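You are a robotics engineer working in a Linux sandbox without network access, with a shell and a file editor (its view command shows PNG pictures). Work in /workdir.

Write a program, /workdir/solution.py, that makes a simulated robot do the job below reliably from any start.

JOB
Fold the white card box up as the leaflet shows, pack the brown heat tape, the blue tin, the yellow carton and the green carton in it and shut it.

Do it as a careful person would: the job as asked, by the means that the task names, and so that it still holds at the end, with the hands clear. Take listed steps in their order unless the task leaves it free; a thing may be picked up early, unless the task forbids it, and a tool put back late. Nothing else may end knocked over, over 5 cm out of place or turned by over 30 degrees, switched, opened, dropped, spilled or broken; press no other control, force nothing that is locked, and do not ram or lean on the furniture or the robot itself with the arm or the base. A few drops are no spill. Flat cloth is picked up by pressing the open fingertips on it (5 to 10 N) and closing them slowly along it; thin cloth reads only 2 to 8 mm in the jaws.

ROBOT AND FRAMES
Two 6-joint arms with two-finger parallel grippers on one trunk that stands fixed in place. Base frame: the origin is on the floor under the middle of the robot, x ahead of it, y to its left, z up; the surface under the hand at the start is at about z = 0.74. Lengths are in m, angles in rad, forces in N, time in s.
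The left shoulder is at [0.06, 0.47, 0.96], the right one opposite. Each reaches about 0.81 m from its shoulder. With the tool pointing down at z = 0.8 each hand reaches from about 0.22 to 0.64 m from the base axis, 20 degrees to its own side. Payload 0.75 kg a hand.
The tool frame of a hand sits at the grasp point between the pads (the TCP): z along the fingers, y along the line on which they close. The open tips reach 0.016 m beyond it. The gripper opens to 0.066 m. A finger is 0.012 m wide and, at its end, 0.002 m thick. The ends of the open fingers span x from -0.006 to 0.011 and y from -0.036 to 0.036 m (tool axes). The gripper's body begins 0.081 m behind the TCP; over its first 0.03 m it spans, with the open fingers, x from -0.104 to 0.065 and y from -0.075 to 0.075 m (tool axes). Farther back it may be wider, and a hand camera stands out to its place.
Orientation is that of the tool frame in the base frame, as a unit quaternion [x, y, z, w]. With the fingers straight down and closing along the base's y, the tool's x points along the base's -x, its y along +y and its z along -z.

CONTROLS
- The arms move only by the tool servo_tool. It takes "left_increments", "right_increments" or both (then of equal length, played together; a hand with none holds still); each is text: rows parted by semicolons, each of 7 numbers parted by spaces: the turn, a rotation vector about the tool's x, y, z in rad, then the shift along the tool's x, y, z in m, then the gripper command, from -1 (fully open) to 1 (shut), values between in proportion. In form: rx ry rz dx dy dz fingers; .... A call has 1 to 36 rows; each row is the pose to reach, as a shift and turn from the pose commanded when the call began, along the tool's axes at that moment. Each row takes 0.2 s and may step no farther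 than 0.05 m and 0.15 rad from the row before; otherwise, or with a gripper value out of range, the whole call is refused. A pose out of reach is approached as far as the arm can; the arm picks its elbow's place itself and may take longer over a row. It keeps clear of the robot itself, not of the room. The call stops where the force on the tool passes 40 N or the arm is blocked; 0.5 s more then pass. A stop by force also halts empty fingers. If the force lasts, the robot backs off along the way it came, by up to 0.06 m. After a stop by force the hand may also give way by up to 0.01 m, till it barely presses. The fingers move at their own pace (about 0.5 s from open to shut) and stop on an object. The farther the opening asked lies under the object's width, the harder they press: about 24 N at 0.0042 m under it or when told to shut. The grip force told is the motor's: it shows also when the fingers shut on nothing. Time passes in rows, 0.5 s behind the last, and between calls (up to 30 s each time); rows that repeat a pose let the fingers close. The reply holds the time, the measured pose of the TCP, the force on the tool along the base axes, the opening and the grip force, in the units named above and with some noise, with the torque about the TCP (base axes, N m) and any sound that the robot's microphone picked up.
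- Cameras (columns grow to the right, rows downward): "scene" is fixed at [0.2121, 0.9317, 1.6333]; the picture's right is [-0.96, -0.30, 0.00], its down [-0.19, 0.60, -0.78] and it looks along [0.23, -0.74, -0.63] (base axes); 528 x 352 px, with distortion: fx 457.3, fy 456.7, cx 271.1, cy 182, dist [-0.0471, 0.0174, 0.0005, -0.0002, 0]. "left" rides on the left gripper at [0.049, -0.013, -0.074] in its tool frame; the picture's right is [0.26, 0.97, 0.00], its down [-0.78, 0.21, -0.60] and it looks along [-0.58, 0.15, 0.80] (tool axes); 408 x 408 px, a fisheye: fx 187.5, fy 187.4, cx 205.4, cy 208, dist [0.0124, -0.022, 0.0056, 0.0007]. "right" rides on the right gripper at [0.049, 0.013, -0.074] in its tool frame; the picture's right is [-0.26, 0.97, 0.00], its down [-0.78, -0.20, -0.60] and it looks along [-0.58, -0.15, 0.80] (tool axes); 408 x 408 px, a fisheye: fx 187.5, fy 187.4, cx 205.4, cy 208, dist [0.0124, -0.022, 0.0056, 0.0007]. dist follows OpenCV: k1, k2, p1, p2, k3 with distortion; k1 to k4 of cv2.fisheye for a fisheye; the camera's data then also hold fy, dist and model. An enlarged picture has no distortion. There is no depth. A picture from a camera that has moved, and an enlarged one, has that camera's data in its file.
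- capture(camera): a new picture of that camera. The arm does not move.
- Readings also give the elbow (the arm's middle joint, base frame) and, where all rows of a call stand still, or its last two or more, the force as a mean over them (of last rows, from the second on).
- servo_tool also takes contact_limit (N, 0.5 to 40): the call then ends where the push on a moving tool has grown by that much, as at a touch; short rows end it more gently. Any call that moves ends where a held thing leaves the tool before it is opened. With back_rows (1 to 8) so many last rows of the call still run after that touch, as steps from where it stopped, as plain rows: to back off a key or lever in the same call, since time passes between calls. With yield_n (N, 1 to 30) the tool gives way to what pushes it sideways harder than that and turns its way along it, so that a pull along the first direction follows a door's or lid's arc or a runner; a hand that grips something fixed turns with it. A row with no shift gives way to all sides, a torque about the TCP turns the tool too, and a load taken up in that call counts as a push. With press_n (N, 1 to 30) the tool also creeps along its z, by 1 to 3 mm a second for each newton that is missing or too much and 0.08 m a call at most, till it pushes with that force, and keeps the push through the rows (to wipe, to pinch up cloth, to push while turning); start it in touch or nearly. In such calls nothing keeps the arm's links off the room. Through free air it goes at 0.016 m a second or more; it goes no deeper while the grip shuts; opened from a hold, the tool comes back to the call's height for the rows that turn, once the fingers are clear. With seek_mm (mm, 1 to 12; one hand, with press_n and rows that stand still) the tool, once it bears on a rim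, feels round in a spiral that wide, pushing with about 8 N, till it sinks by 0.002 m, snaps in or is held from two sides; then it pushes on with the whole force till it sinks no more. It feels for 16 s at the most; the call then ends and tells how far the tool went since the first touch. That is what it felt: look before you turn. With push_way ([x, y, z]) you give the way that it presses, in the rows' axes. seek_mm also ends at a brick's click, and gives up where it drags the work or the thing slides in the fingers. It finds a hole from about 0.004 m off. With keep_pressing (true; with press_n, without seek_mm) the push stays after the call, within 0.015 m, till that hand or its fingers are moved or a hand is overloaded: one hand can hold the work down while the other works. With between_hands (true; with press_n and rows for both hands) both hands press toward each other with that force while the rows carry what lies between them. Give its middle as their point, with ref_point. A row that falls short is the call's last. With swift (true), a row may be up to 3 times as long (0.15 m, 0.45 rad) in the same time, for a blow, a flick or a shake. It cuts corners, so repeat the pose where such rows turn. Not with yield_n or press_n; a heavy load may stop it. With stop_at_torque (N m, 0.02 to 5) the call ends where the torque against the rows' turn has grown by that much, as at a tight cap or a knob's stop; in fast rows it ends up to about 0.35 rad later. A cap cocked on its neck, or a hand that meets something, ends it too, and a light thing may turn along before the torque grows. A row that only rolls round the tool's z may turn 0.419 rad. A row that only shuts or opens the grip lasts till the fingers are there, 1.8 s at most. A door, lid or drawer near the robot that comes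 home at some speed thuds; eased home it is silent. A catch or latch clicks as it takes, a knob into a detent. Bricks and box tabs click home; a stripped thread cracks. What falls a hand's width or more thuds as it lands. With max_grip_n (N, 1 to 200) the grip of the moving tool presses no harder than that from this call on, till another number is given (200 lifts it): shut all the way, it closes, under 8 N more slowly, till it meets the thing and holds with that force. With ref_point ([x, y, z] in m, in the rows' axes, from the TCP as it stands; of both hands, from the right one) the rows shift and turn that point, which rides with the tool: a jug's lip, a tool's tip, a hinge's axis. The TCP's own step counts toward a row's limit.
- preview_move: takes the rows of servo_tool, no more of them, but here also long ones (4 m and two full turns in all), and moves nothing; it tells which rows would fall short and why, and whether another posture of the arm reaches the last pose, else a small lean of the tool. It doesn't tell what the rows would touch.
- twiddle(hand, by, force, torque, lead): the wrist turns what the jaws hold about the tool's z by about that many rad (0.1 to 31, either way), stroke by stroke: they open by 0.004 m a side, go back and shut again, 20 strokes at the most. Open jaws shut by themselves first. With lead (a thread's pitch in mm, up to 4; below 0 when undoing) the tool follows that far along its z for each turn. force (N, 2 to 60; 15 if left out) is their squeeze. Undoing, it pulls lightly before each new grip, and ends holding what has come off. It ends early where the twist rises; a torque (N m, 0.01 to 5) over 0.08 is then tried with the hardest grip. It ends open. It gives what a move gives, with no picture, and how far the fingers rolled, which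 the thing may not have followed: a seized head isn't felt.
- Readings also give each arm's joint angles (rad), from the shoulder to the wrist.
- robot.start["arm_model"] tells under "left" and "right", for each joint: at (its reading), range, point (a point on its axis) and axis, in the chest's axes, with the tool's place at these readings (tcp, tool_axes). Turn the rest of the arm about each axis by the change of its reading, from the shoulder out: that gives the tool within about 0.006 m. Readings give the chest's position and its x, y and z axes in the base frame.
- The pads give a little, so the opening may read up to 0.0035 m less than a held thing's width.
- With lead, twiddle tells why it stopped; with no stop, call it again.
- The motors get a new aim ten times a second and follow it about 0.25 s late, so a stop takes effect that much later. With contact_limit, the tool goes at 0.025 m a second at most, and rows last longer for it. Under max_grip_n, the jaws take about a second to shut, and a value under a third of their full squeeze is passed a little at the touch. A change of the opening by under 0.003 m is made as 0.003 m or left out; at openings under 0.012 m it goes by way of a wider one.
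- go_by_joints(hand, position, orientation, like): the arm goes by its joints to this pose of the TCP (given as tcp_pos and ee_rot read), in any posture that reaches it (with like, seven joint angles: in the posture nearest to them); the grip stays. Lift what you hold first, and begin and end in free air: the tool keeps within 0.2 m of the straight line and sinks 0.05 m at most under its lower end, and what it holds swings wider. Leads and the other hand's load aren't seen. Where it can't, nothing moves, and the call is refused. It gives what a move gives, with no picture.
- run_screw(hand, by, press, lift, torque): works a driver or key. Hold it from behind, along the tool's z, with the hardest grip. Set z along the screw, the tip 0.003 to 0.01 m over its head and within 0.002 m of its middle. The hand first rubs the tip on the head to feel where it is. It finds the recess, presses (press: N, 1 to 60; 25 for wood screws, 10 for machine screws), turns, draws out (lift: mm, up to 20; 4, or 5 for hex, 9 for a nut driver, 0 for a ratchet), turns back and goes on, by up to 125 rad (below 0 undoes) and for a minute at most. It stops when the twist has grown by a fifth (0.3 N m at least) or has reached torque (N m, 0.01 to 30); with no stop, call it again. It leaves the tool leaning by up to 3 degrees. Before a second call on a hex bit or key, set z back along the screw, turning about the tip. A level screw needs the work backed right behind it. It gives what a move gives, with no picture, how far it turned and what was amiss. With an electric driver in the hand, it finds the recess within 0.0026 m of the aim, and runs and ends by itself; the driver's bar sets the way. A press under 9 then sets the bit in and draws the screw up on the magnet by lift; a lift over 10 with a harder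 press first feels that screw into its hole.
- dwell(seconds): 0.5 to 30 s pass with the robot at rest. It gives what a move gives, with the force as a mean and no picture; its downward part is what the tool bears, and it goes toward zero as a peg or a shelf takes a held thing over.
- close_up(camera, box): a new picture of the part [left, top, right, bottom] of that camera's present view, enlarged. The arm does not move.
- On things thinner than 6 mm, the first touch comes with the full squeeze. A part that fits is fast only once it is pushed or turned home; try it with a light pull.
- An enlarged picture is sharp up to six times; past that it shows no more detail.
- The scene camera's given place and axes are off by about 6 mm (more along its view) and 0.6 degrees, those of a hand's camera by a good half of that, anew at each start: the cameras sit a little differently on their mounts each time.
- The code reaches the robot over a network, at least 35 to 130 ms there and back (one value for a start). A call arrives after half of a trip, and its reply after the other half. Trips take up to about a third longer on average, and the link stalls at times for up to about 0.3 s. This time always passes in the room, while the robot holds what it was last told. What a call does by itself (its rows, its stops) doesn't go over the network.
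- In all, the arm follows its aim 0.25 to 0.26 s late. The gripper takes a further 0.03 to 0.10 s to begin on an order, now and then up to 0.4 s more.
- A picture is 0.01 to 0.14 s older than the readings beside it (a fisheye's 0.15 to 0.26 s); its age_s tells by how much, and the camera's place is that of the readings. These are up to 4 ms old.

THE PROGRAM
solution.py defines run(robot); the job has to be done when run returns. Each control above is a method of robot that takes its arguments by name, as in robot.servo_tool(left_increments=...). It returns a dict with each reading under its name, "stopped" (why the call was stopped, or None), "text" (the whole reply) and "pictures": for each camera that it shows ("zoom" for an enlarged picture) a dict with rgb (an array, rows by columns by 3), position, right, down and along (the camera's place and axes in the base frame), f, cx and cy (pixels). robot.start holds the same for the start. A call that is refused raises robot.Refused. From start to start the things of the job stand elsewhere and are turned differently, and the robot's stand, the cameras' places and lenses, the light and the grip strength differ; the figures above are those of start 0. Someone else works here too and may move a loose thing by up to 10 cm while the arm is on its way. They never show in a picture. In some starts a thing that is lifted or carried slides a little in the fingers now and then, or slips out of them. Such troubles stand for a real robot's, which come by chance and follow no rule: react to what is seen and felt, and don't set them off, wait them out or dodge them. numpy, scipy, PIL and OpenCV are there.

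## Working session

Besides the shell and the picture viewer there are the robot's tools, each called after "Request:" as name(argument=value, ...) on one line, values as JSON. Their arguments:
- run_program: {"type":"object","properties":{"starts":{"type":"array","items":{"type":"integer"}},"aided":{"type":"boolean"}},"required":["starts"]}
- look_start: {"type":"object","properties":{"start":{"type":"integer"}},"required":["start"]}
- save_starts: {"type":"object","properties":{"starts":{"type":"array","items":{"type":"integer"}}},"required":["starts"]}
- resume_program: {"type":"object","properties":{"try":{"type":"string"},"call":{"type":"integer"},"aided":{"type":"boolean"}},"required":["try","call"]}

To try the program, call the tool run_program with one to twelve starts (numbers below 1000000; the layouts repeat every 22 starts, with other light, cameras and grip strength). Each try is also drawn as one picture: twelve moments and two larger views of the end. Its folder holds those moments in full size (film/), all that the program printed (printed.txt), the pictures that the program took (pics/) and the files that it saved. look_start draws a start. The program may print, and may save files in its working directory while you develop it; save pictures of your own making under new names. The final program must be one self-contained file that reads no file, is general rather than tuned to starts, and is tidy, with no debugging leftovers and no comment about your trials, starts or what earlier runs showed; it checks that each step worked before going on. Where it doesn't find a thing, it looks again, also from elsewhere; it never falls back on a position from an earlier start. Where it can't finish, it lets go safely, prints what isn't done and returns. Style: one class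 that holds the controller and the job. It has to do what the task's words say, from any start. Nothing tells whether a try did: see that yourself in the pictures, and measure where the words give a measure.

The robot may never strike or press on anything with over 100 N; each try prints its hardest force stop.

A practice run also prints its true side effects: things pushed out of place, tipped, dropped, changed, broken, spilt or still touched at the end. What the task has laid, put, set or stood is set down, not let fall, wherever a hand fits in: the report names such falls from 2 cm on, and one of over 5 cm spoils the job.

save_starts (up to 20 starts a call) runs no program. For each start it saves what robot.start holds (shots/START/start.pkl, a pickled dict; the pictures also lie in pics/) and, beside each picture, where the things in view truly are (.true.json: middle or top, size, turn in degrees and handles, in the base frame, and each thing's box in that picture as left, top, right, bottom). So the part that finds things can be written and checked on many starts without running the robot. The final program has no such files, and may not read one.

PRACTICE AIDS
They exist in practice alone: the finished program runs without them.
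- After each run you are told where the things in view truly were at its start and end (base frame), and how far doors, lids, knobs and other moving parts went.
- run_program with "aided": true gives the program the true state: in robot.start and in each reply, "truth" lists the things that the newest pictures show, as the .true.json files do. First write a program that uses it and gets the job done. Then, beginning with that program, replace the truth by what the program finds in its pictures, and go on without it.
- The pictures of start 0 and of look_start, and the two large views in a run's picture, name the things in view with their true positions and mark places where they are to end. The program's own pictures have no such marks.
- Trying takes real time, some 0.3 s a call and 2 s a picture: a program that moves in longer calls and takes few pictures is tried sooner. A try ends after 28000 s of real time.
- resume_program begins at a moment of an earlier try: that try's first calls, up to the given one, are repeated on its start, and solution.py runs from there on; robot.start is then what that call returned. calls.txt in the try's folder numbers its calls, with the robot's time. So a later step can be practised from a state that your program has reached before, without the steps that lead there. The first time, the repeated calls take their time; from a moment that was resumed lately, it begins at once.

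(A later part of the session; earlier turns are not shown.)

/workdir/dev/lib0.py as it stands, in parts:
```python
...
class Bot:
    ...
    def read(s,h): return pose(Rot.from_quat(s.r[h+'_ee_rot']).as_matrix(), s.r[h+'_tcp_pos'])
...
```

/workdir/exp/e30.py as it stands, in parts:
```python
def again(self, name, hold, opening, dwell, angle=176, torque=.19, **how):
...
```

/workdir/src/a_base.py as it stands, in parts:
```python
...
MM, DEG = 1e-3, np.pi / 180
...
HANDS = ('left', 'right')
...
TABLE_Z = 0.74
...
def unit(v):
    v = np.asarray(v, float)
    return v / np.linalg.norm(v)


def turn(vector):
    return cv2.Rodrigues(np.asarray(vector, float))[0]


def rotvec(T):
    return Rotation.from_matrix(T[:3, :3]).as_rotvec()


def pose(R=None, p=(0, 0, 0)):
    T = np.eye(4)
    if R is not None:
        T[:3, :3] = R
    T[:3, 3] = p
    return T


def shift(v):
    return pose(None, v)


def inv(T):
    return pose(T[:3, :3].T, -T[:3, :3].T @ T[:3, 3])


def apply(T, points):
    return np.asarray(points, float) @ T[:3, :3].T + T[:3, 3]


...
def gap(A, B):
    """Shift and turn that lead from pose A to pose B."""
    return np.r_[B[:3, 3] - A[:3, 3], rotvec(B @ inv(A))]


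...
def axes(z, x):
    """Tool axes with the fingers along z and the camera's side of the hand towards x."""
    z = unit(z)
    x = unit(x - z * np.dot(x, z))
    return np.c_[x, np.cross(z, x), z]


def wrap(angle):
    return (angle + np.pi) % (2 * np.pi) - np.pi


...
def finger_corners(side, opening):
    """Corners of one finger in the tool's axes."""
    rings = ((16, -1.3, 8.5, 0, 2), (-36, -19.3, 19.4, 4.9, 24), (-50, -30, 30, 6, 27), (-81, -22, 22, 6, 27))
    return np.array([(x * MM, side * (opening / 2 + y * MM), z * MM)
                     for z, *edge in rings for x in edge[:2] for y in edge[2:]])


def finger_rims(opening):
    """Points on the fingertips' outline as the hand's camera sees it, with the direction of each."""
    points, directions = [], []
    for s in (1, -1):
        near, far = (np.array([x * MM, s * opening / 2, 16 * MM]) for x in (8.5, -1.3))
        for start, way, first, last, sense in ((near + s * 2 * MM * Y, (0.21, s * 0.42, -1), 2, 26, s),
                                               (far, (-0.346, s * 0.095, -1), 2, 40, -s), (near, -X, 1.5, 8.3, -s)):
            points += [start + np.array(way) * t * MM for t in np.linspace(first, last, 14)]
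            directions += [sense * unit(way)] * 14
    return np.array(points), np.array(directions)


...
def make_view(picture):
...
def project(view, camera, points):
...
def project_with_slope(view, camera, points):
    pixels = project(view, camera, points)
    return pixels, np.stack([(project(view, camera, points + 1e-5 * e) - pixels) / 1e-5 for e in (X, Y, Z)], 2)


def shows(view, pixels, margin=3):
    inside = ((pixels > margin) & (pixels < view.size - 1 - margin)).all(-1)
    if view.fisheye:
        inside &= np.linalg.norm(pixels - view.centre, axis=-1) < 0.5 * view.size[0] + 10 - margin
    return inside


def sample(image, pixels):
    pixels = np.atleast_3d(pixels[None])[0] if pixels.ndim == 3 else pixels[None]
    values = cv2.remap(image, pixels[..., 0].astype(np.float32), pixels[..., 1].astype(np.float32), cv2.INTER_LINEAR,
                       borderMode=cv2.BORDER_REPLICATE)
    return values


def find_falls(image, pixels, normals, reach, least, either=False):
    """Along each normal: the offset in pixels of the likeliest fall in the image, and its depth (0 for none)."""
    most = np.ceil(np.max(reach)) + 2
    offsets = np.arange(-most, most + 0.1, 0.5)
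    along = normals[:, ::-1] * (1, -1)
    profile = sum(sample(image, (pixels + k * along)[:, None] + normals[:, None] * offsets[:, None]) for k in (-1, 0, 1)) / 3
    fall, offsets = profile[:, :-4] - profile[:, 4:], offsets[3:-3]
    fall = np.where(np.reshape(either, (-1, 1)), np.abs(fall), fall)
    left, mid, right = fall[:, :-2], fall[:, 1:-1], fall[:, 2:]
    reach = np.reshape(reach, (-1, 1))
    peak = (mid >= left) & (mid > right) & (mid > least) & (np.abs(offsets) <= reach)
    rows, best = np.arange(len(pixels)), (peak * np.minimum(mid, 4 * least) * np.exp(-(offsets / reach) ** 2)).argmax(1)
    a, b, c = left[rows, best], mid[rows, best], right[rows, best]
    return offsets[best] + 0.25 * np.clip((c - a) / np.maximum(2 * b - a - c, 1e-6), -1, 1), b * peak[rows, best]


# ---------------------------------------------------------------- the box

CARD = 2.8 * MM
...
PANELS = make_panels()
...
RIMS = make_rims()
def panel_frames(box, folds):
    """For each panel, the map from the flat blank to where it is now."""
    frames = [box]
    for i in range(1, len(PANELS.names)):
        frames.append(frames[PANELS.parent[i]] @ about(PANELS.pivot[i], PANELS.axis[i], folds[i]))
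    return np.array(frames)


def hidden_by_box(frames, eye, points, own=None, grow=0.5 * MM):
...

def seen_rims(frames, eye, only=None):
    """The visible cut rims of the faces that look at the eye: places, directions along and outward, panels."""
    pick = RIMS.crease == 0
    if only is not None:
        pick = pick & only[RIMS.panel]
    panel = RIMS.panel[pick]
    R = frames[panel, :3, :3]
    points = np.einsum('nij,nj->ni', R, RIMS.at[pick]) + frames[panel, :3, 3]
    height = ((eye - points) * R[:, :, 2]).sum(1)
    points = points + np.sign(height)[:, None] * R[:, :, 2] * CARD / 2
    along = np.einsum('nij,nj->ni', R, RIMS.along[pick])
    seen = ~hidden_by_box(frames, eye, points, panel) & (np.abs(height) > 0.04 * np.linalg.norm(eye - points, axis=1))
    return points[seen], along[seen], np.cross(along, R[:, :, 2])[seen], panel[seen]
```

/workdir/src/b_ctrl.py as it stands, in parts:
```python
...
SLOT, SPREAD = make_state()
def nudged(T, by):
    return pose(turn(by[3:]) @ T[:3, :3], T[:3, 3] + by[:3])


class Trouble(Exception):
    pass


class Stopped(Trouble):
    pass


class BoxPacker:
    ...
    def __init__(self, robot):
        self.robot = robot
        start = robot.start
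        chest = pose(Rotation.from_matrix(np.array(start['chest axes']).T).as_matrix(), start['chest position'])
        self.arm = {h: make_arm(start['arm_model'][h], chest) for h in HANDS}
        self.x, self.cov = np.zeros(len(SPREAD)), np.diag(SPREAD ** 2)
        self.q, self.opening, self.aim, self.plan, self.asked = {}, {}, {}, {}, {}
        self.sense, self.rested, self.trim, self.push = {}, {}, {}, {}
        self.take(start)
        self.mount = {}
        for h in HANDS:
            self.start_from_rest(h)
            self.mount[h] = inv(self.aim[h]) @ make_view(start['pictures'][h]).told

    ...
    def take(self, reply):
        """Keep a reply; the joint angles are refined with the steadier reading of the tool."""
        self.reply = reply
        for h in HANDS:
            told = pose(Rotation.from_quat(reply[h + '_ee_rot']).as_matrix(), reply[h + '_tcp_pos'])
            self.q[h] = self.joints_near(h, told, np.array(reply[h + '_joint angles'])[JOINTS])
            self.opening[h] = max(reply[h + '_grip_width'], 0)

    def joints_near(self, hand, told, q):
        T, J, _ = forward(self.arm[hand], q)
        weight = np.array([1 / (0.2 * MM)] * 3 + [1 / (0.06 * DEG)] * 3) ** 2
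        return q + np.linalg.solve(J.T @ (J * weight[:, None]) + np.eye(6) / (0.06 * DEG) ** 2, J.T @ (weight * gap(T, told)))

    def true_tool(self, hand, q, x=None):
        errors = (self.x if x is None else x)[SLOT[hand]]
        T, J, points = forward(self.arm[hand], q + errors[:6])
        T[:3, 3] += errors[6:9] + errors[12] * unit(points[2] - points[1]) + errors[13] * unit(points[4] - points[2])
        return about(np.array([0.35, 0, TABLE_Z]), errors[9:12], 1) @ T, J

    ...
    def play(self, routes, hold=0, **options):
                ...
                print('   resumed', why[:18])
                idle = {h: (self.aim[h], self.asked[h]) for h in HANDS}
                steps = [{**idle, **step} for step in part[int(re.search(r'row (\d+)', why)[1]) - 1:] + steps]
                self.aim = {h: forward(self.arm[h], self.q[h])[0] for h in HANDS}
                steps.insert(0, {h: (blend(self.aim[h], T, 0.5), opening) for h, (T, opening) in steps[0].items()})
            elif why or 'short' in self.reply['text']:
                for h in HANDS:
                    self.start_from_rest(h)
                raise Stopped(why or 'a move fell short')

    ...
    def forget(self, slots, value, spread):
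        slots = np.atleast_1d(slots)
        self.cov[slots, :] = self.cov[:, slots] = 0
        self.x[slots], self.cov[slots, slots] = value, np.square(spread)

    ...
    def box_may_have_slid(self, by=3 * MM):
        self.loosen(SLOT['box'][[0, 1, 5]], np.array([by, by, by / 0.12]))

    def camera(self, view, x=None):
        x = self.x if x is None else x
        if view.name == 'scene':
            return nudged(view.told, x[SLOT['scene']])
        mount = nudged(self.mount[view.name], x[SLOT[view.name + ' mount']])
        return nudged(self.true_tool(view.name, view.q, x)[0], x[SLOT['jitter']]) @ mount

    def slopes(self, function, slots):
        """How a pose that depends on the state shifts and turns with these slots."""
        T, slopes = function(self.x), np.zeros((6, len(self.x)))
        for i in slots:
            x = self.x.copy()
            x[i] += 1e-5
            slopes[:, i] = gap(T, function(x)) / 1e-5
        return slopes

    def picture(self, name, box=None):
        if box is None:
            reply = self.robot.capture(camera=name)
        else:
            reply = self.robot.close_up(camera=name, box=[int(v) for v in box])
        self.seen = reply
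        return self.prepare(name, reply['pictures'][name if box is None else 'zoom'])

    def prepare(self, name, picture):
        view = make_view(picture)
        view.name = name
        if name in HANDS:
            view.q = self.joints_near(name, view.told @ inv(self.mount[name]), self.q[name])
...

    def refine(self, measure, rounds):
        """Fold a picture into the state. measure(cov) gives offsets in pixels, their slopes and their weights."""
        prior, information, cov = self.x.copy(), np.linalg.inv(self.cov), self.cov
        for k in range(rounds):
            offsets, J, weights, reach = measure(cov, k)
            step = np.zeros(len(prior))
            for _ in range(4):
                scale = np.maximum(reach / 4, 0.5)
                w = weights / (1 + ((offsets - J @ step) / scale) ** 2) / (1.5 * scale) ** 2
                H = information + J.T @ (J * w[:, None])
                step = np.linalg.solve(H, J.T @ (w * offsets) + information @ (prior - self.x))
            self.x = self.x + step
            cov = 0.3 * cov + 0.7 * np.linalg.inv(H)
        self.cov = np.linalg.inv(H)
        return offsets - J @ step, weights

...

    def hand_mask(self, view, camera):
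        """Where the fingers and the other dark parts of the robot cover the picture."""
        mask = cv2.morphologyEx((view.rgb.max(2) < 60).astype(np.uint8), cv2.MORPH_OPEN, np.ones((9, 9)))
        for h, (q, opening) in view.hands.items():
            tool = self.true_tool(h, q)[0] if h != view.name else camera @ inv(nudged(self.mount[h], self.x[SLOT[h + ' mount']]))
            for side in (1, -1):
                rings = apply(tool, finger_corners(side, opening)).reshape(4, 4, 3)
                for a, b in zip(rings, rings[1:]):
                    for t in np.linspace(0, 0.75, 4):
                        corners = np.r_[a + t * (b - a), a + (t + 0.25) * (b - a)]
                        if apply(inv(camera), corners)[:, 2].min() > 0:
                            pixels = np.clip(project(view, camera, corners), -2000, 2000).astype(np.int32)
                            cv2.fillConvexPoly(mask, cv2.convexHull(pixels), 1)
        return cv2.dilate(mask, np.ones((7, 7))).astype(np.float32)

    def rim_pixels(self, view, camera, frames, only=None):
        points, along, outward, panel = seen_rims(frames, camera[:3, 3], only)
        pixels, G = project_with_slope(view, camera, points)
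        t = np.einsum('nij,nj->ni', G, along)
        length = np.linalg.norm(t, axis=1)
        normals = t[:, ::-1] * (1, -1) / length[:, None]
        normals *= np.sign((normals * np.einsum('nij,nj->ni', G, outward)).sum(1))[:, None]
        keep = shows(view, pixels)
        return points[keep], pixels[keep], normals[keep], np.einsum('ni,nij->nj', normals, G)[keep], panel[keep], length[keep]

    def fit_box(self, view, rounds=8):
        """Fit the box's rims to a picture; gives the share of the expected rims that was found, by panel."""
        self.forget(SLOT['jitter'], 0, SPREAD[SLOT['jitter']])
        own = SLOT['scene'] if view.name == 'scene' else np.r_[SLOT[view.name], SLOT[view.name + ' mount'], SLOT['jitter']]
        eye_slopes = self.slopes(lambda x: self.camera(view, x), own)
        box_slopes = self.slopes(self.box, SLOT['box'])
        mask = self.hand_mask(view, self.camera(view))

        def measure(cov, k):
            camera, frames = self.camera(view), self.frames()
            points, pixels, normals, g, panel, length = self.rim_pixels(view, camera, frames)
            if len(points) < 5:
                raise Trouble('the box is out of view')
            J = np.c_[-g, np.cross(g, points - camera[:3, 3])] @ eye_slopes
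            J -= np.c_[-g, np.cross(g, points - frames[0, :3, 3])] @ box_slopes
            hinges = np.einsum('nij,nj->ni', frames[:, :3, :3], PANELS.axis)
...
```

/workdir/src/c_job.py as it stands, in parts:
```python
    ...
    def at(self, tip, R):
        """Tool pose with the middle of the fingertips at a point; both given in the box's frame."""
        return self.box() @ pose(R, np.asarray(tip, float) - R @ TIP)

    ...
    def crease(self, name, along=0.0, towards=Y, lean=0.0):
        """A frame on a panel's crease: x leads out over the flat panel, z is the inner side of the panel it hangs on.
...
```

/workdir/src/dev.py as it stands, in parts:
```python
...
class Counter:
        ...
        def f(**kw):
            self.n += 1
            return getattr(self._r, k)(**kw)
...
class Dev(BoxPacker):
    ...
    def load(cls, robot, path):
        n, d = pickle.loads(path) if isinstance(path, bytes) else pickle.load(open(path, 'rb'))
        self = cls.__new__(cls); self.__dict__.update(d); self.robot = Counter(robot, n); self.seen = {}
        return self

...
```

View /workdir/tmp/m.png

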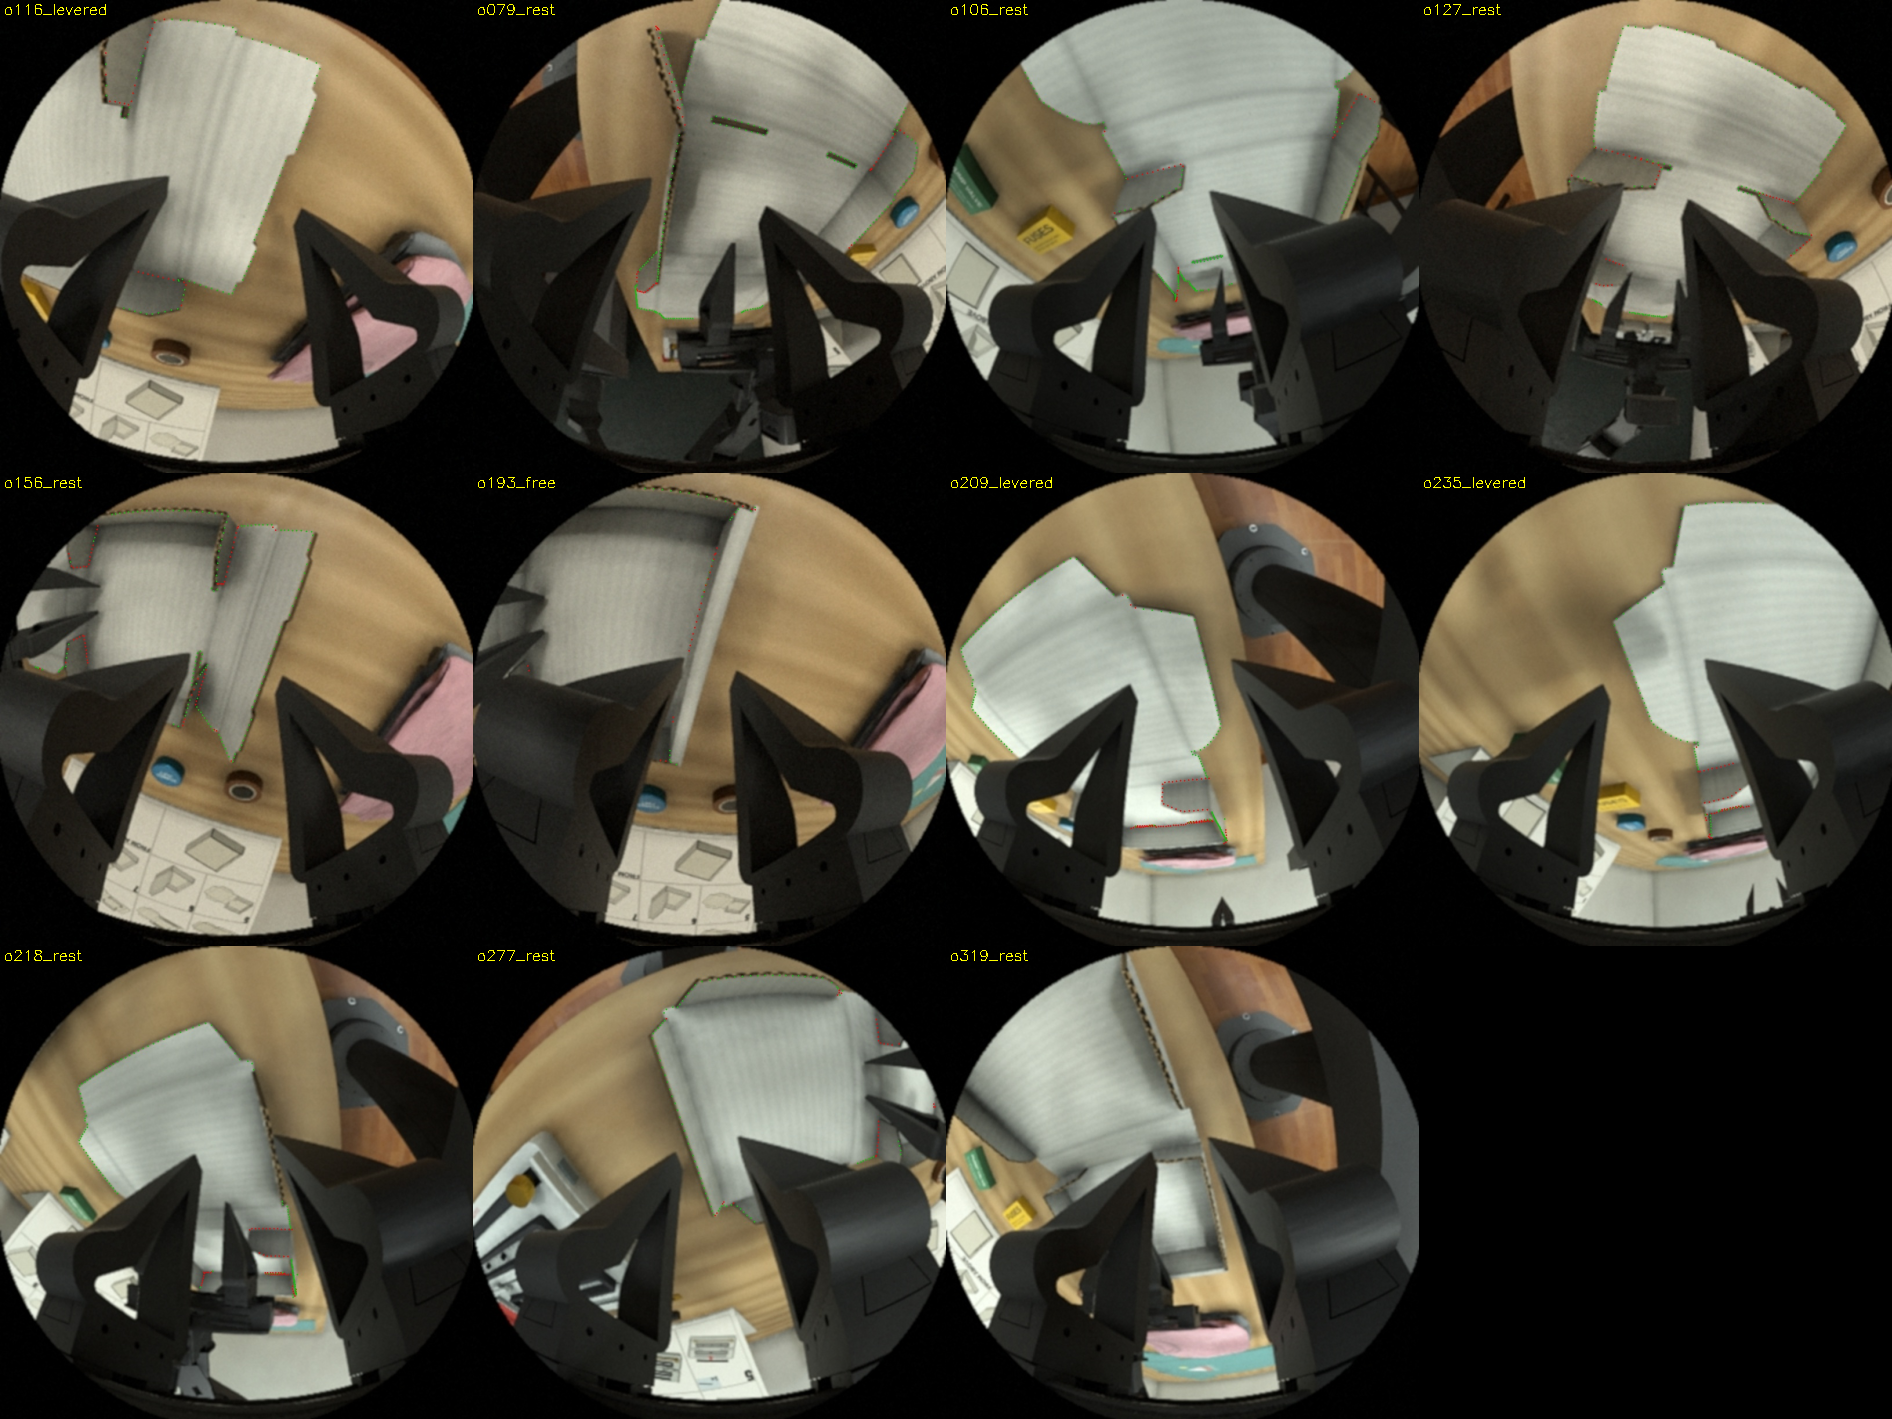

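```bash
cd /workdir; cp -r src tmp/src_ctx5
python3 - <<'EOF'
import re
p='src/a_base.py'; s=open(p).read()
s=s[:s.index('def seen_rims')]+'''def seen_rims(frames, eye, only=None):
    """The box's visible outlines: cut rims of the faces that look at the eye, and creases that turn away from it.

    Gives their places, directions along and outward, panels, and whether card lies against card there."""
    pivots = np.einsum('nij,nj->ni', frames[:, :3, :3], PANELS.pivot) + frames[:, :3, 3]
    heights = ((eye - pivots) * frames[:, :3, 2]).sum(1)
    turns_away = heights * heights[[0] + PANELS.parent[1:]] < 0
    pick = (RIMS.crease == 0) | (RIMS.crease == RIMS.panel) & turns_away[RIMS.panel]
    if only is not None:
        pick &= only[RIMS.panel]
    panel, cut = RIMS.panel[pick], RIMS.crease[pick] == 0
    R = frames[panel, :3, :3]
    points = np.einsum('nij,nj->ni', R, RIMS.at[pick]) + frames[panel, :3, 3]
    along = np.einsum('nij,nj->ni', R, RIMS.along[pick])
    rays, beyond = unit(points - eye), np.cross(along, R[:, :, 2])
    outward = unit(np.cross(along, rays))
    outward *= np.sign((outward * beyond).sum(1))[:, None]
    points = points + np.where(cut[:, None], np.sign(heights[panel])[:, None] * R[:, :, 2], outward) * CARD / 2
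    seen = ~hidden_by_box(frames, eye, points + ~cut[:, None] * outward * 1.5 * MM, panel)
    seen &= np.abs((rays * R[:, :, 2]).sum(1)) > 0.04
    flutes = cut & ((rays * beyond).sum(1) < -0.25)
    faint = ~flutes & hidden_by_box(frames, eye, points + 2 * MM * outward + rays, panel)
    return points[seen], along[seen], outward[seen], panel[seen], faint[seen]


def distance_to_box(frames, points):
    """How near the nearest of these points comes to the card."""
    least = np.inf
    for frame, outline, outward in zip(frames, PANELS.outline, PANELS.outward):
        p = apply(inv(frame), points)
        beside = np.maximum((p[:, :2] @ outward.T - (outline * outward).sum(1)).max(1), 0)
        least = min(least, np.hypot(beside, np.maximum(np.abs(p[:, 2]) - CARD / 2, 0)).min())
    return least


# ---------------------------------------------------------------- the things to pack

ITEM_HEIGHT = 16 * MM


def make_items():
    """Each with its outline (x along its length), its place in the box, and a test of its colour.

    The tests take log(red / green) and log(green / blue) against the white card and are positive on the thing."""
    def yellowish(r, g):
        return g - 0.62 - 3 * np.maximum(r - 0.2, 0)

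    circle = np.array([(np.cos(a), np.sin(a)) for a in np.arange(20) * np.pi / 10])
    square = np.array([(1, 1), (-1, 1), (-1, -1), (1, -1)])
    listed = (('brown heat tape', circle, (47, 47), 30, (-31, -35), lambda r, g: np.minimum(r - 0.26, -yellowish(r, g))),
              ('blue tin', circle, (45, 45), 0, (32, -36), lambda r, g: np.minimum(-r - 0.14, 0.02 - g)),
              ('yellow carton', square, (56, 34), 0, (-33, 23), lambda r, g: yellowish(r, g) / 3),
              ('green carton', square, (62, 38), 0, (33, 23), lambda r, g: np.minimum(-r - 0.08, g - 0.04)))
    return [SimpleNamespace(name=name, round=shape is circle, outline=shape * size * MM / 2, width=size[1] * MM,
                            hole=hole * MM, slot=np.array(slot) * MM, colour=colour, pose=None)
            for name, shape, size, hole, slot, colour in listed]


def item_corners(item, place, height=0.0):
    return apply(place, np.c_[item.outline, np.full(len(item.outline), height)])


def distance_to_item(item, points, place=None):
    p = apply(inv(item.pose if place is None else place), points)
    if item.round:
        beside = np.linalg.norm(p[:, :2], axis=1) - item.width / 2
    else:
        beside = (np.abs(p[:, :2]) - item.outline[0]).max(1)
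    return np.maximum(beside, p[:, 2] - ITEM_HEIGHT).min()
'''
s=s.replace('''    v = np.asarray(v, float)
    return v / np.linalg.norm(v)''','''    v = np.asarray(v, float)
    return v / np.linalg.norm(v, axis=-1, keepdims=True)''')
s=s.replace('''def finger_rims(opening):''','''def finger_points(opening, sides=(1, -1)):
    """Points along the edges of the fingers' wedges, in the tool's axes."""
    rings = np.array([finger_corners(side, opening).reshape(4, 4, 3) for side in sides])
    t = np.linspace(0, 1, 27)[:, None, None, None]
    return (rings[:, 0] + t * (rings[:, 1] - rings[:, 0])).reshape(-1, 3)


def make_hand_body():
    """Points that fill the gripper's rail, its two camera housings and its palm, in the tool's axes."""
    blocks = (((-30, 30), (-75, 75), (-110, -81)), ((-106, -55), (-22, 22), (-135, -84)),
              ((30, 65), (-25, 25), (-100, -66)), ((-40, 40), (-40, 40), (-200, -110)), ((-30, 30), (-55, 55), (-81, -45)))
    grids = [np.meshgrid(*[np.linspace(a, b, (b - a) // 16 + 2) for a, b in block]) for block in blocks]
    return np.concatenate([np.reshape(grid, (3, -1)).T for grid in grids]) * MM


HAND_BODY = make_hand_body()


def finger_rims(opening):''')
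s=s.replace('''def sample(image, pixels):
    pixels = np.atleast_3d(pixels[None])[0] if pixels.ndim == 3 else pixels[None]
    values = cv2.remap(image, pixels[..., 0].astype(np.float32), pixels[..., 1].astype(np.float32), cv2.INTER_LINEAR,
                       borderMode=cv2.BORDER_REPLICATE)
    return values
''','''def sample(image, pixels):
    grid = pixels.reshape(len(pixels), -1, 2).astype(np.float32)
    values = cv2.remap(image, grid, None, cv2.INTER_LINEAR, borderMode=cv2.BORDER_REPLICATE)
    return values.reshape(pixels.shape[:-1] + image.shape[2:])


def plan_view(view, camera, centre, half, cell):
    """A level grid about a point, its pixels in the picture, and which of them are free to see."""
    steps = np.arange(-half, half + 1) * cell
    grid = centre + np.stack([*np.meshgrid(steps, steps), np.zeros((len(steps),) * 2)], -1)
    pixels = project(view, camera, grid)
    return grid, pixels, shows(view, pixels) & (sample(view.mask, pixels) == 0)


def cast(points, eye, height):
    """Where the rays from the eye through these points meet a level plane."""
    return (eye + (points - eye) * (height - eye[2]) / np.minimum(points[:, 2:] - eye[2], -1e-3))[:, :2]


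def best_match(image, kernel):
    """The greatest correlation with a kernel of odd size, and the cell that it is centred on."""
    padded = cv2.copyMakeBorder(image.astype(np.float32), *[len(kernel) // 2] * 4, cv2.BORDER_CONSTANT)
    score = cv2.matchTemplate(padded, kernel.astype(np.float32), cv2.TM_CCORR)
    return score.max(), np.unravel_index(score.argmax(), score.shape)
''')
open(p,'w').write(s)

p='src/b_ctrl.py'; s=open(p).read()
s=s.replace('''               'scene': [7 * MM] * 3 + [0.6 * DEG] * 3, 'jitter\'''','''               'jitter\'''')
s=s.replace('''class Trouble(Exception):
    pass


class Stopped(Trouble):
    pass
''','''class Trouble(Exception):
    """Something that the job cannot get past."""


class Setback(Trouble):
    """Something after which the step can be tried again."""
''').replace('raise Stopped(','raise Setback(')
s=s.replace('''        self.take(start)
''','''        self.white, self.items, self.heard = {}, make_items(), ''
        self.take(start)
''').replace('''        self.reply = reply
''','''        self.reply = reply
        self.heard += ' '.join(re.findall(r'heard:(.*)', reply.get('text', '')))
''')
s=s[:s.index('    def camera(self, view')]+'''    def camera(self, view, x=None):
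        x = self.x if x is None else x
        mount = nudged(self.mount[view.hand], x[SLOT[view.hand + ' mount']])
        return nudged(self.true_tool(view.hand, view.q, x)[0], x[SLOT['jitter']]) @ mount

    def slopes(self, function, slots):
        """How a pose that depends on the state shifts and turns with these slots."""
        T, slopes = function(self.x), np.zeros((6, len(self.x)))
        for i in slots:
            x = self.x.copy()
            x[i] += 1e-5
            slopes[:, i] = gap(T, function(x)) / 1e-5
        return slopes

    def picture(self, hand):
        return self.prepare(hand, self.robot.capture(camera=hand)['pictures'][hand])

    def prepare(self, hand, picture):
        self.forget(SLOT['jitter'], 0, SPREAD[SLOT['jitter']])
        view = make_view(picture)
        view.hand, view.q = hand, self.joints_near(hand, view.told @ inv(self.mount[hand]), self.q[hand])
        logs = cv2.GaussianBlur(np.log(view.rgb.astype(np.float32) + 6), (0, 0), 0.8)
        view.tint = logs[..., :2] - logs[..., 1:]
        view.card = cv2.GaussianBlur(np.log(view.rgb[..., 2].astype(np.float32) + 15), (0, 0), 0.7)
        view.mask = self.hand_mask(view, self.camera(view))
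        return view

'''+s[s.index('    def refine(self'):s.index('    def hand_mask(self')]+'''    def hand_mask(self, view, camera):
        """Where the fingers and the other dark parts of the robot cover the picture."""
        mask = cv2.morphologyEx((view.rgb.max(2) < 60).astype(np.uint8), cv2.MORPH_OPEN, np.ones((9, 9)))
        for hand in HANDS:
            tool = self.true_tool(hand, view.q if hand == view.hand else self.q[hand])[0]
            for side in (1, -1):
                rings = apply(tool, finger_corners(side, self.opening[hand])).reshape(4, 4, 3)
                for a, b in zip(rings, rings[1:]):
                    for t in np.linspace(0, 0.75, 4):
                        corners = np.r_[a + t * (b - a), a + (t + 0.25) * (b - a)]
                        if apply(inv(camera), corners)[:, 2].min() > 0:
                            pixels = np.clip(project(view, camera, corners), -2000, 2000).astype(np.int32)
                            cv2.fillConvexPoly(mask, cv2.convexHull(pixels), 1)
        return cv2.dilate(mask, np.ones((7, 7))).astype(np.float32)

    def rim_pixels(self, view, camera, frames, only=None):
        """The outlines that the picture should show, each with its normal and that normal's slope in space."""
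        points, along, outward, panel, faint = seen_rims(frames, camera[:3, 3], only)
        pixels, G = project_with_slope(view, camera, points)
        t = np.einsum('nij,nj->ni', G, along)
        normals = unit(t[:, ::-1] * (1, -1))
        normals *= np.sign((normals * np.einsum('nij,nj->ni', G, outward)).sum(1))[:, None]
        keep = shows(view, pixels)
        if keep.any():
            keep &= sample(view.mask, pixels) == 0
        weight = np.minimum(1, np.linalg.norm(t, axis=1) * 4 * MM / 3) * np.where(faint, 0.4, 1)
        rims = dict(points=points, pixels=pixels, normals=normals, panel=panel, faint=faint, weight=weight,
                    slope=np.einsum('ni,nij->nj', normals, G))
        return SimpleNamespace(**{name: values[keep] for name, values in rims.items()})

    def search_box(self, view, centre, span, yaws):
        """The pose on the table, near a point and at one of these turns, where the box's outline fits best."""
        camera, cell, half = self.camera(view), 3 * MM, 105
        grid, pixels, free = plan_view(view, camera, np.r_[centre[:2], TABLE_Z], int(span / cell) + half, cell)
        slope = np.stack(np.gradient(sample(view.card, pixels))[::-1], -1) * free[..., None]
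        slope = cv2.GaussianBlur(slope / (np.linalg.norm(slope, axis=-1, keepdims=True) + 0.04), (0, 0), 1.4)
        found = []
        for yaw in yaws:
            box = pose(turn(Z * yaw), (*centre[:2], TABLE_Z + CARD / 2))
            points, _, outward, _, faint = seen_rims(panel_frames(box, self.x[SLOT['folds']]), camera[:3, 3])
            flat, beyond = (cast(p[~faint], camera[:3, 3], TABLE_Z) for p in (points, points + MM * outward))
            cells = np.clip(np.round((flat - centre[:2]) / cell).astype(int) + half, 0, 2 * half)
            kernel = np.zeros((2 * half + 1, 2 * half + 1, 2))
            np.add.at(kernel, (cells[:, 1], cells[:, 0]), unit(flat - beyond))
            score, where = best_match(slope, kernel)
            found.append((score, pose(box[:3, :3], grid[where] + CARD / 2 * Z)))
        return max(found, key=lambda f: f[0])[1]

    def fit_box(self, view, only=None, guess=None, rounds=8):
        """Fit the box's outlines to a picture, starting from a guessed pose; gives the share of them that was found."""
        own = np.r_[SLOT[view.hand], SLOT[view.hand + ' mount'], SLOT['jitter']]
        eye_slopes = self.slopes(lambda x: self.camera(view, x), own)
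        box_slopes = self.slopes(self.box, SLOT['box'])
        first_camera = self.camera(view)

        def measure(cov, k):
            camera, frames = self.camera(view), self.frames()
            rims = view.rims = self.rim_pixels(view, camera, frames, only)
            if len(rims.points) < 8:
                raise Setback('the box is out of view')
            g = rims.slope
            J = np.c_[-g, np.cross(g, rims.points - camera[:3, 3])] @ eye_slopes
            J -= np.c_[-g, np.cross(g, rims.points - frames[0, :3, 3])] @ box_slopes
            hinges = np.einsum('nij,nj->ni', frames[:, :3, :3], PANELS.axis)
            pivots = np.einsum('nij,nj->ni', frames[:, :3, :3], PANELS.pivot) + frames[:, :3, 3]
            levers = np.cross(hinges, rims.points[:, None] - pivots)
            J[:, SLOT['folds']] = (levers * g[:, None]).sum(2) * PANELS.moved_by[rims.panel]
            if guess is not None and k < 3:
                aimed = project(view, first_camera, apply(guess @ inv(frames[0]), rims.points))
                return ((aimed - rims.pixels) * rims.normals).sum(1), J, rims.weight * 10, np.full(len(J), 600)
            reach = np.clip(2.5 * np.sqrt(((J @ cov) * J).sum(1)), 2, 25)
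            if guess is not None:
                reach = np.maximum(reach, 14 * 0.7 ** (k - 3))
            offsets, depth = find_falls(view.card, rims.pixels, rims.normals, reach, 0.08, rims.faint)
            found = rims.pixels + rims.normals * offsets[:, None]
            return offsets, J, rims.weight * ((depth > 0) & shows(view, found) & (sample(view.mask, found) == 0)), reach

        rest, used = self.refine(measure, rounds + 4 * (guess is not None))
        view.hit = (np.abs(rest) < 1) & (used > 0)
        return view.hit @ view.rims.weight / view.rims.weight.sum()

    def scan_fold(self, view, i):
        """Take for one crease the angle at which the picture best shows the panels that hang on it."""
        slot, camera, folds = SLOT['folds'][i], self.camera(view), self.x[SLOT['folds']].copy()
        expected, spread = self.x[slot], np.sqrt(self.cov[slot, slot])
        angles = np.arange(max(expected - 8 * spread, -20 * DEG), min(expected + 4 * spread, 150 * DEG), 1.5 * DEG)
        scores = -2 * np.log1p(((angles - expected) / spread) ** 2)
        for k, folds[i] in enumerate(angles):
            rims = self.rim_pixels(view, camera, panel_frames(self.box(), folds), PANELS.moved_by[:, i] > 0)
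            if len(rims.points):
                offsets, depth = find_falls(view.card, rims.pixels, rims.normals, 2.5, 0.06, rims.faint)
                scores[k] += rims.weight @ (np.minimum(depth / 0.2, 1) * np.exp(-(offsets / 1.5) ** 2) - 0.3)
        self.forget(slot, angles[scores.argmax()], 2 * DEG)

    def look(self, hand):
        """Take a picture and learn from it where the box is now, and the angles that are in doubt."""
        view = self.picture(hand)
        self.box_may_have_slid()
        before = self.x.copy(), self.cov.copy()
        doubtful = np.diag(self.cov)[SLOT['folds']] > (3.5 * DEG) ** 2
        if doubtful.any():
            self.fit_box(view, only=PANELS.moved_by @ doubtful == 0)
            for i in np.flatnonzero(doubtful):
                self.scan_fold(view, i)
        view.share = self.fit_box(view)
        if view.share < 0.45:
            self.x, self.cov = before
            raise Setback('the box is not where it was')
        return view

    def learn_white(self, view):
        """The tint that the card has in this camera."""
        u, v = np.meshgrid(np.linspace(-0.07, 0.07, 15), np.linspace(-0.22, 0.05, 28))
        pixels = project(view, self.camera(view), apply(self.box(), np.c_[u.ravel(), v.ravel(), 0 * u.ravel()]))
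        self.white[view.hand] = np.median(sample(view.tint, pixels)[shows(view, pixels) & (sample(view.mask, pixels) == 0)], 0)

    def see_item(self, view, item, centre, span):
        """The pose of a thing that lies level with this point and near it, and how well its colour fills its outline."""
        camera = self.camera(view)
        colour = np.clip(item.colour(*(view.tint - self.white[view.hand]).transpose(2, 0, 1)) / 0.05, -1, 1).astype(np.float32)
        place, top = shift(centre), centre[2] + ITEM_HEIGHT
        for cell, span, turns in ((3 * MM, span, np.arange(0, 180, 15)), (MM, 12 * MM, np.arange(-90, 90, 6)),
                                  (0.6 * MM, 3 * MM, np.arange(-6, 7, 1.5))):
            half = int(0.06 / cell)
            grid, pixels, free = plan_view(view, camera, np.r_[place[:2, 3], top], int(span / cell) + half, cell)
            image, found = sample(colour, pixels) * free, []
            for angle in [0] if item.round else turns * DEG:
                turned = place @ pose(turn(Z * angle))
                corners = np.r_[item_corners(item, turned), item_corners(item, turned, ITEM_HEIGHT)]
                cells = (cast(corners, camera[:3, 3], top) - place[:2, 3]) / cell + half
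                inside = np.zeros((2 * half + 1,) * 2, np.uint8)
                cv2.fillConvexPoly(inside, cv2.convexHull(np.round(16 * cells).astype(np.int32)), 1, shift=4)
                around = cv2.dilate(inside, np.ones((2 * int(7 * MM / cell) + 1,) * 2)) - inside
                if item.hole:
                    cv2.circle(inside, (half, half), int(item.hole / 2 / cell), 0, -1)
                score, where = best_match(image, inside / inside.sum() - around / around.sum())
                found.append((score / 2, pose(turned[:3, :3], grid[where] - ITEM_HEIGHT * Z)))
            score, place = max(found, key=lambda f: f[0])
        return place, score
'''
open(p,'w').write(s)
EOF
cat > dev/t5.py <<'EOF'
exec(''.join(open(f).read() for f in ('/workdir/src/a_base.py','/workdir/src/b_ctrl.py')))
import json,pickle
np.set_printoptions(precision=1, suppress=True, linewidth=200, floatmode='fixed')
for s in range(22):
    st=pickle.load(open('shots/%d/start.pkl'%s,'rb'))
    T = {t['name']: t for c in ('scene', 'left', 'right') for t in json.load(open('shots/%d/pics/000_%s.true.json' % (s, c)))['things']}
    for h in HANDS:
        j=BoxPacker(SimpleNamespace(start=st))
        if abs(j.tool(h)[1,3]-.04)>.16: continue
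        view=j.prepare(h,st['pictures'][h]); t0=time.process_time()
        g=j.search_box(view,np.array([.38,.06]),.15,np.arange(-60,40,2)*DEG); t1=time.process_time()
        j.x[SLOT['box'][[0,1,5]]]=*g[:2,3],rotvec(g)[2]
        sh=j.fit_box(view,guess=g); j.learn_white(view)
        t = T['white card box']; yaw = wrap((t['yaw'] - 180) * DEG); B=pose(turn(Z*yaw),t['centre'])
        out=[]
        for it in j.items:
            P,sc=j.see_item(view,it,np.array([.55,.05,TABLE_Z]),.27); P=B@inv(j.box())@P
            if it.name in T: out.append('%.2f %.0f%s'%(sc,np.linalg.norm(P[:2,3]-T[it.name]['centre'][:2])*1000,'' if it.round else '/%.0f'%(wrap(2*(rotvec(P)[2]-T[it.name]['yaw']*DEG))/2/DEG)))
        print(s,h[0],'%.2f'%sh,(g[:2,3]-t['centre'][:2])*1000,(j.box()[:2,3]-t['centre'][:2])*1000,'%.0f'%((j.x[5]-yaw)/DEG),'t %.1f %.1f'%(t1-t0,time.process_time()-t1),' | '.join(out))
EOF
python3 dev/t5.py
```

```text
0 r 0.94 [  6.0 -16.0] [ 6.4 -3.7] -1 t 1.2 0.6 0.31 389 | 0.22 222 | 0.85 3/-1 | 0.83 4/-0
1 r 1.00 [ 9.0 15.0] [-6.3 -2.2] -2 t 1.8 1.1 0.22 267 | 0.23 180 | 0.89 1/0 | 0.91 1/1
3 r 0.96 [-8.0  1.0] [-16.7   1.0] 4 t 1.7 0.8 0.20 529 | 0.21 405 | 0.53 4/1 | 0.89 2/0
4 r 0.95 [17.0  6.0] [15.2 -4.1] -4 t 1.1 0.5 0.20 339 | 0.78 0 | 0.27 127/-41 | 0.47 2/0
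5 l 0.94 [-10.0 -15.0] [-1.5  3.7] 2 t 1.0 0.5 0.53 4 | 0.74 1 | 0.28 246/51 | 0.27 163/-56
5 r 0.97 [ -4.0 -18.0] [-10.7   5.3] 3 t 1.0 0.5 0.29 522 | 0.22 347 | 0.85 1/2 | 0.85 1/2
6 r 0.98 [-10.0  -7.0] [14.2 -5.9] 1 t 1.0 0.5 0.56 5 | 0.22 118 | 0.27 166/-68 | 0.87 1/-0
7 l 0.91 [  3.0 -18.0] [-21.4 -15.4] -3 t 1.1 0.5 0.49 4 | 0.59 2 | 0.25 402/-4 | 0.26 496/-70
8 l 0.93 [17.0  3.0] [ -8.9 -16.9] -5 t 0.9 0.5 0.51 4 | 0.36 2 | 0.27 155/-78 | 0.27 326/71
9 l 0.97 [ -8.0 -13.0] [-0.5  3.4] -0 t 0.9 0.5 0.62 2 | 0.22 118 | 0.27 182/77 | 0.26 303/11
10 r 0.92 [-11.0   3.0] [ 0.0 -9.9] -2 t 0.9 0.5 0.29 406 | 0.21 346 | 0.85 3/1 | 0.81 3/6
11 r 0.95 [ -1.0 -20.0] [-5.9  7.7] 2 t 0.9 0.5 0.28 560 | 0.23 374 | 0.63 2/2 | 0.89 1/0
12 r 0.95 [-5.0 10.0] [  6.0 -13.0] -2 t 1.1 0.5 0.32 465 | 0.24 404 | 0.27 172/11 | 0.88 2/1
13 r 0.96 [13.0  4.0] [ 8.0 -5.5] -3 t 0.9 0.5 0.21 270 | 0.22 186 | 0.32 2/3 | 0.88 2/-0
14 r 0.99 [18.0 -9.0] [ 7.9 -4.0] -4 t 1.1 0.5 0.20 258 | 0.23 397 | 0.85 2/-0 | 0.89 1/-0
15 r 0.88 [12.0 -4.0] [2.9 1.7] -2 t 0.8 0.5 0.29 357 | 0.21 401 | 0.65 3/2 | 0.86 2/-1
16 l 0.92 [  8.0 -24.0] [-10.2  -4.4] 1 t 0.8 0.5 0.52 4 | 0.69 2 | 0.25 237/54 | 0.26 314/-26
17 l 0.86 [ 8.0 19.0] [-2.9 -4.2] -1 t 1.1 0.6 0.50 4 | 0.58 2 | 0.27 95/-48 | 0.79 6/-3
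17 r 0.84 [-37.0  13.0] [-3.0 -7.9] 3 t 0.8 0.5 0.19 129 | 0.21 164 | 0.26 109/-61 | 0.87 3/0
18 l 0.90 [-13.0   7.0] [-0.7 -5.6] -2 t 0.8 0.5 0.49 5 | 0.19 386 | 0.50 2/-1 | 0.26 181/-90
19 l 0.89 [-4.0  3.0] [1.5 9.5] 4 t 0.8 0.5 0.39 12 | 0.75 2 | 0.33 2/5 | 0.27 239/0
19 r 0.91 [ 5.0 30.0] [-14.4   3.0] 2 t 1.0 0.5 0.21 421 | 0.22 261 | 0.27 154/-72 | 0.84 2/-2
21 l 0.97 [7.0 6.0] [-4.0 -8.9] 2 t 0.9 0.5 0.54 3 | 0.21 287 | 0.67 2/3 | 0.26 220/-74
21 r 0.91 [-2.0 -9.0] [  4.8 -13.2] -4 t 1.0 0.5 0.31 413 | 0.61 2 | 0.85 2/1 | 0.84 1/3
```

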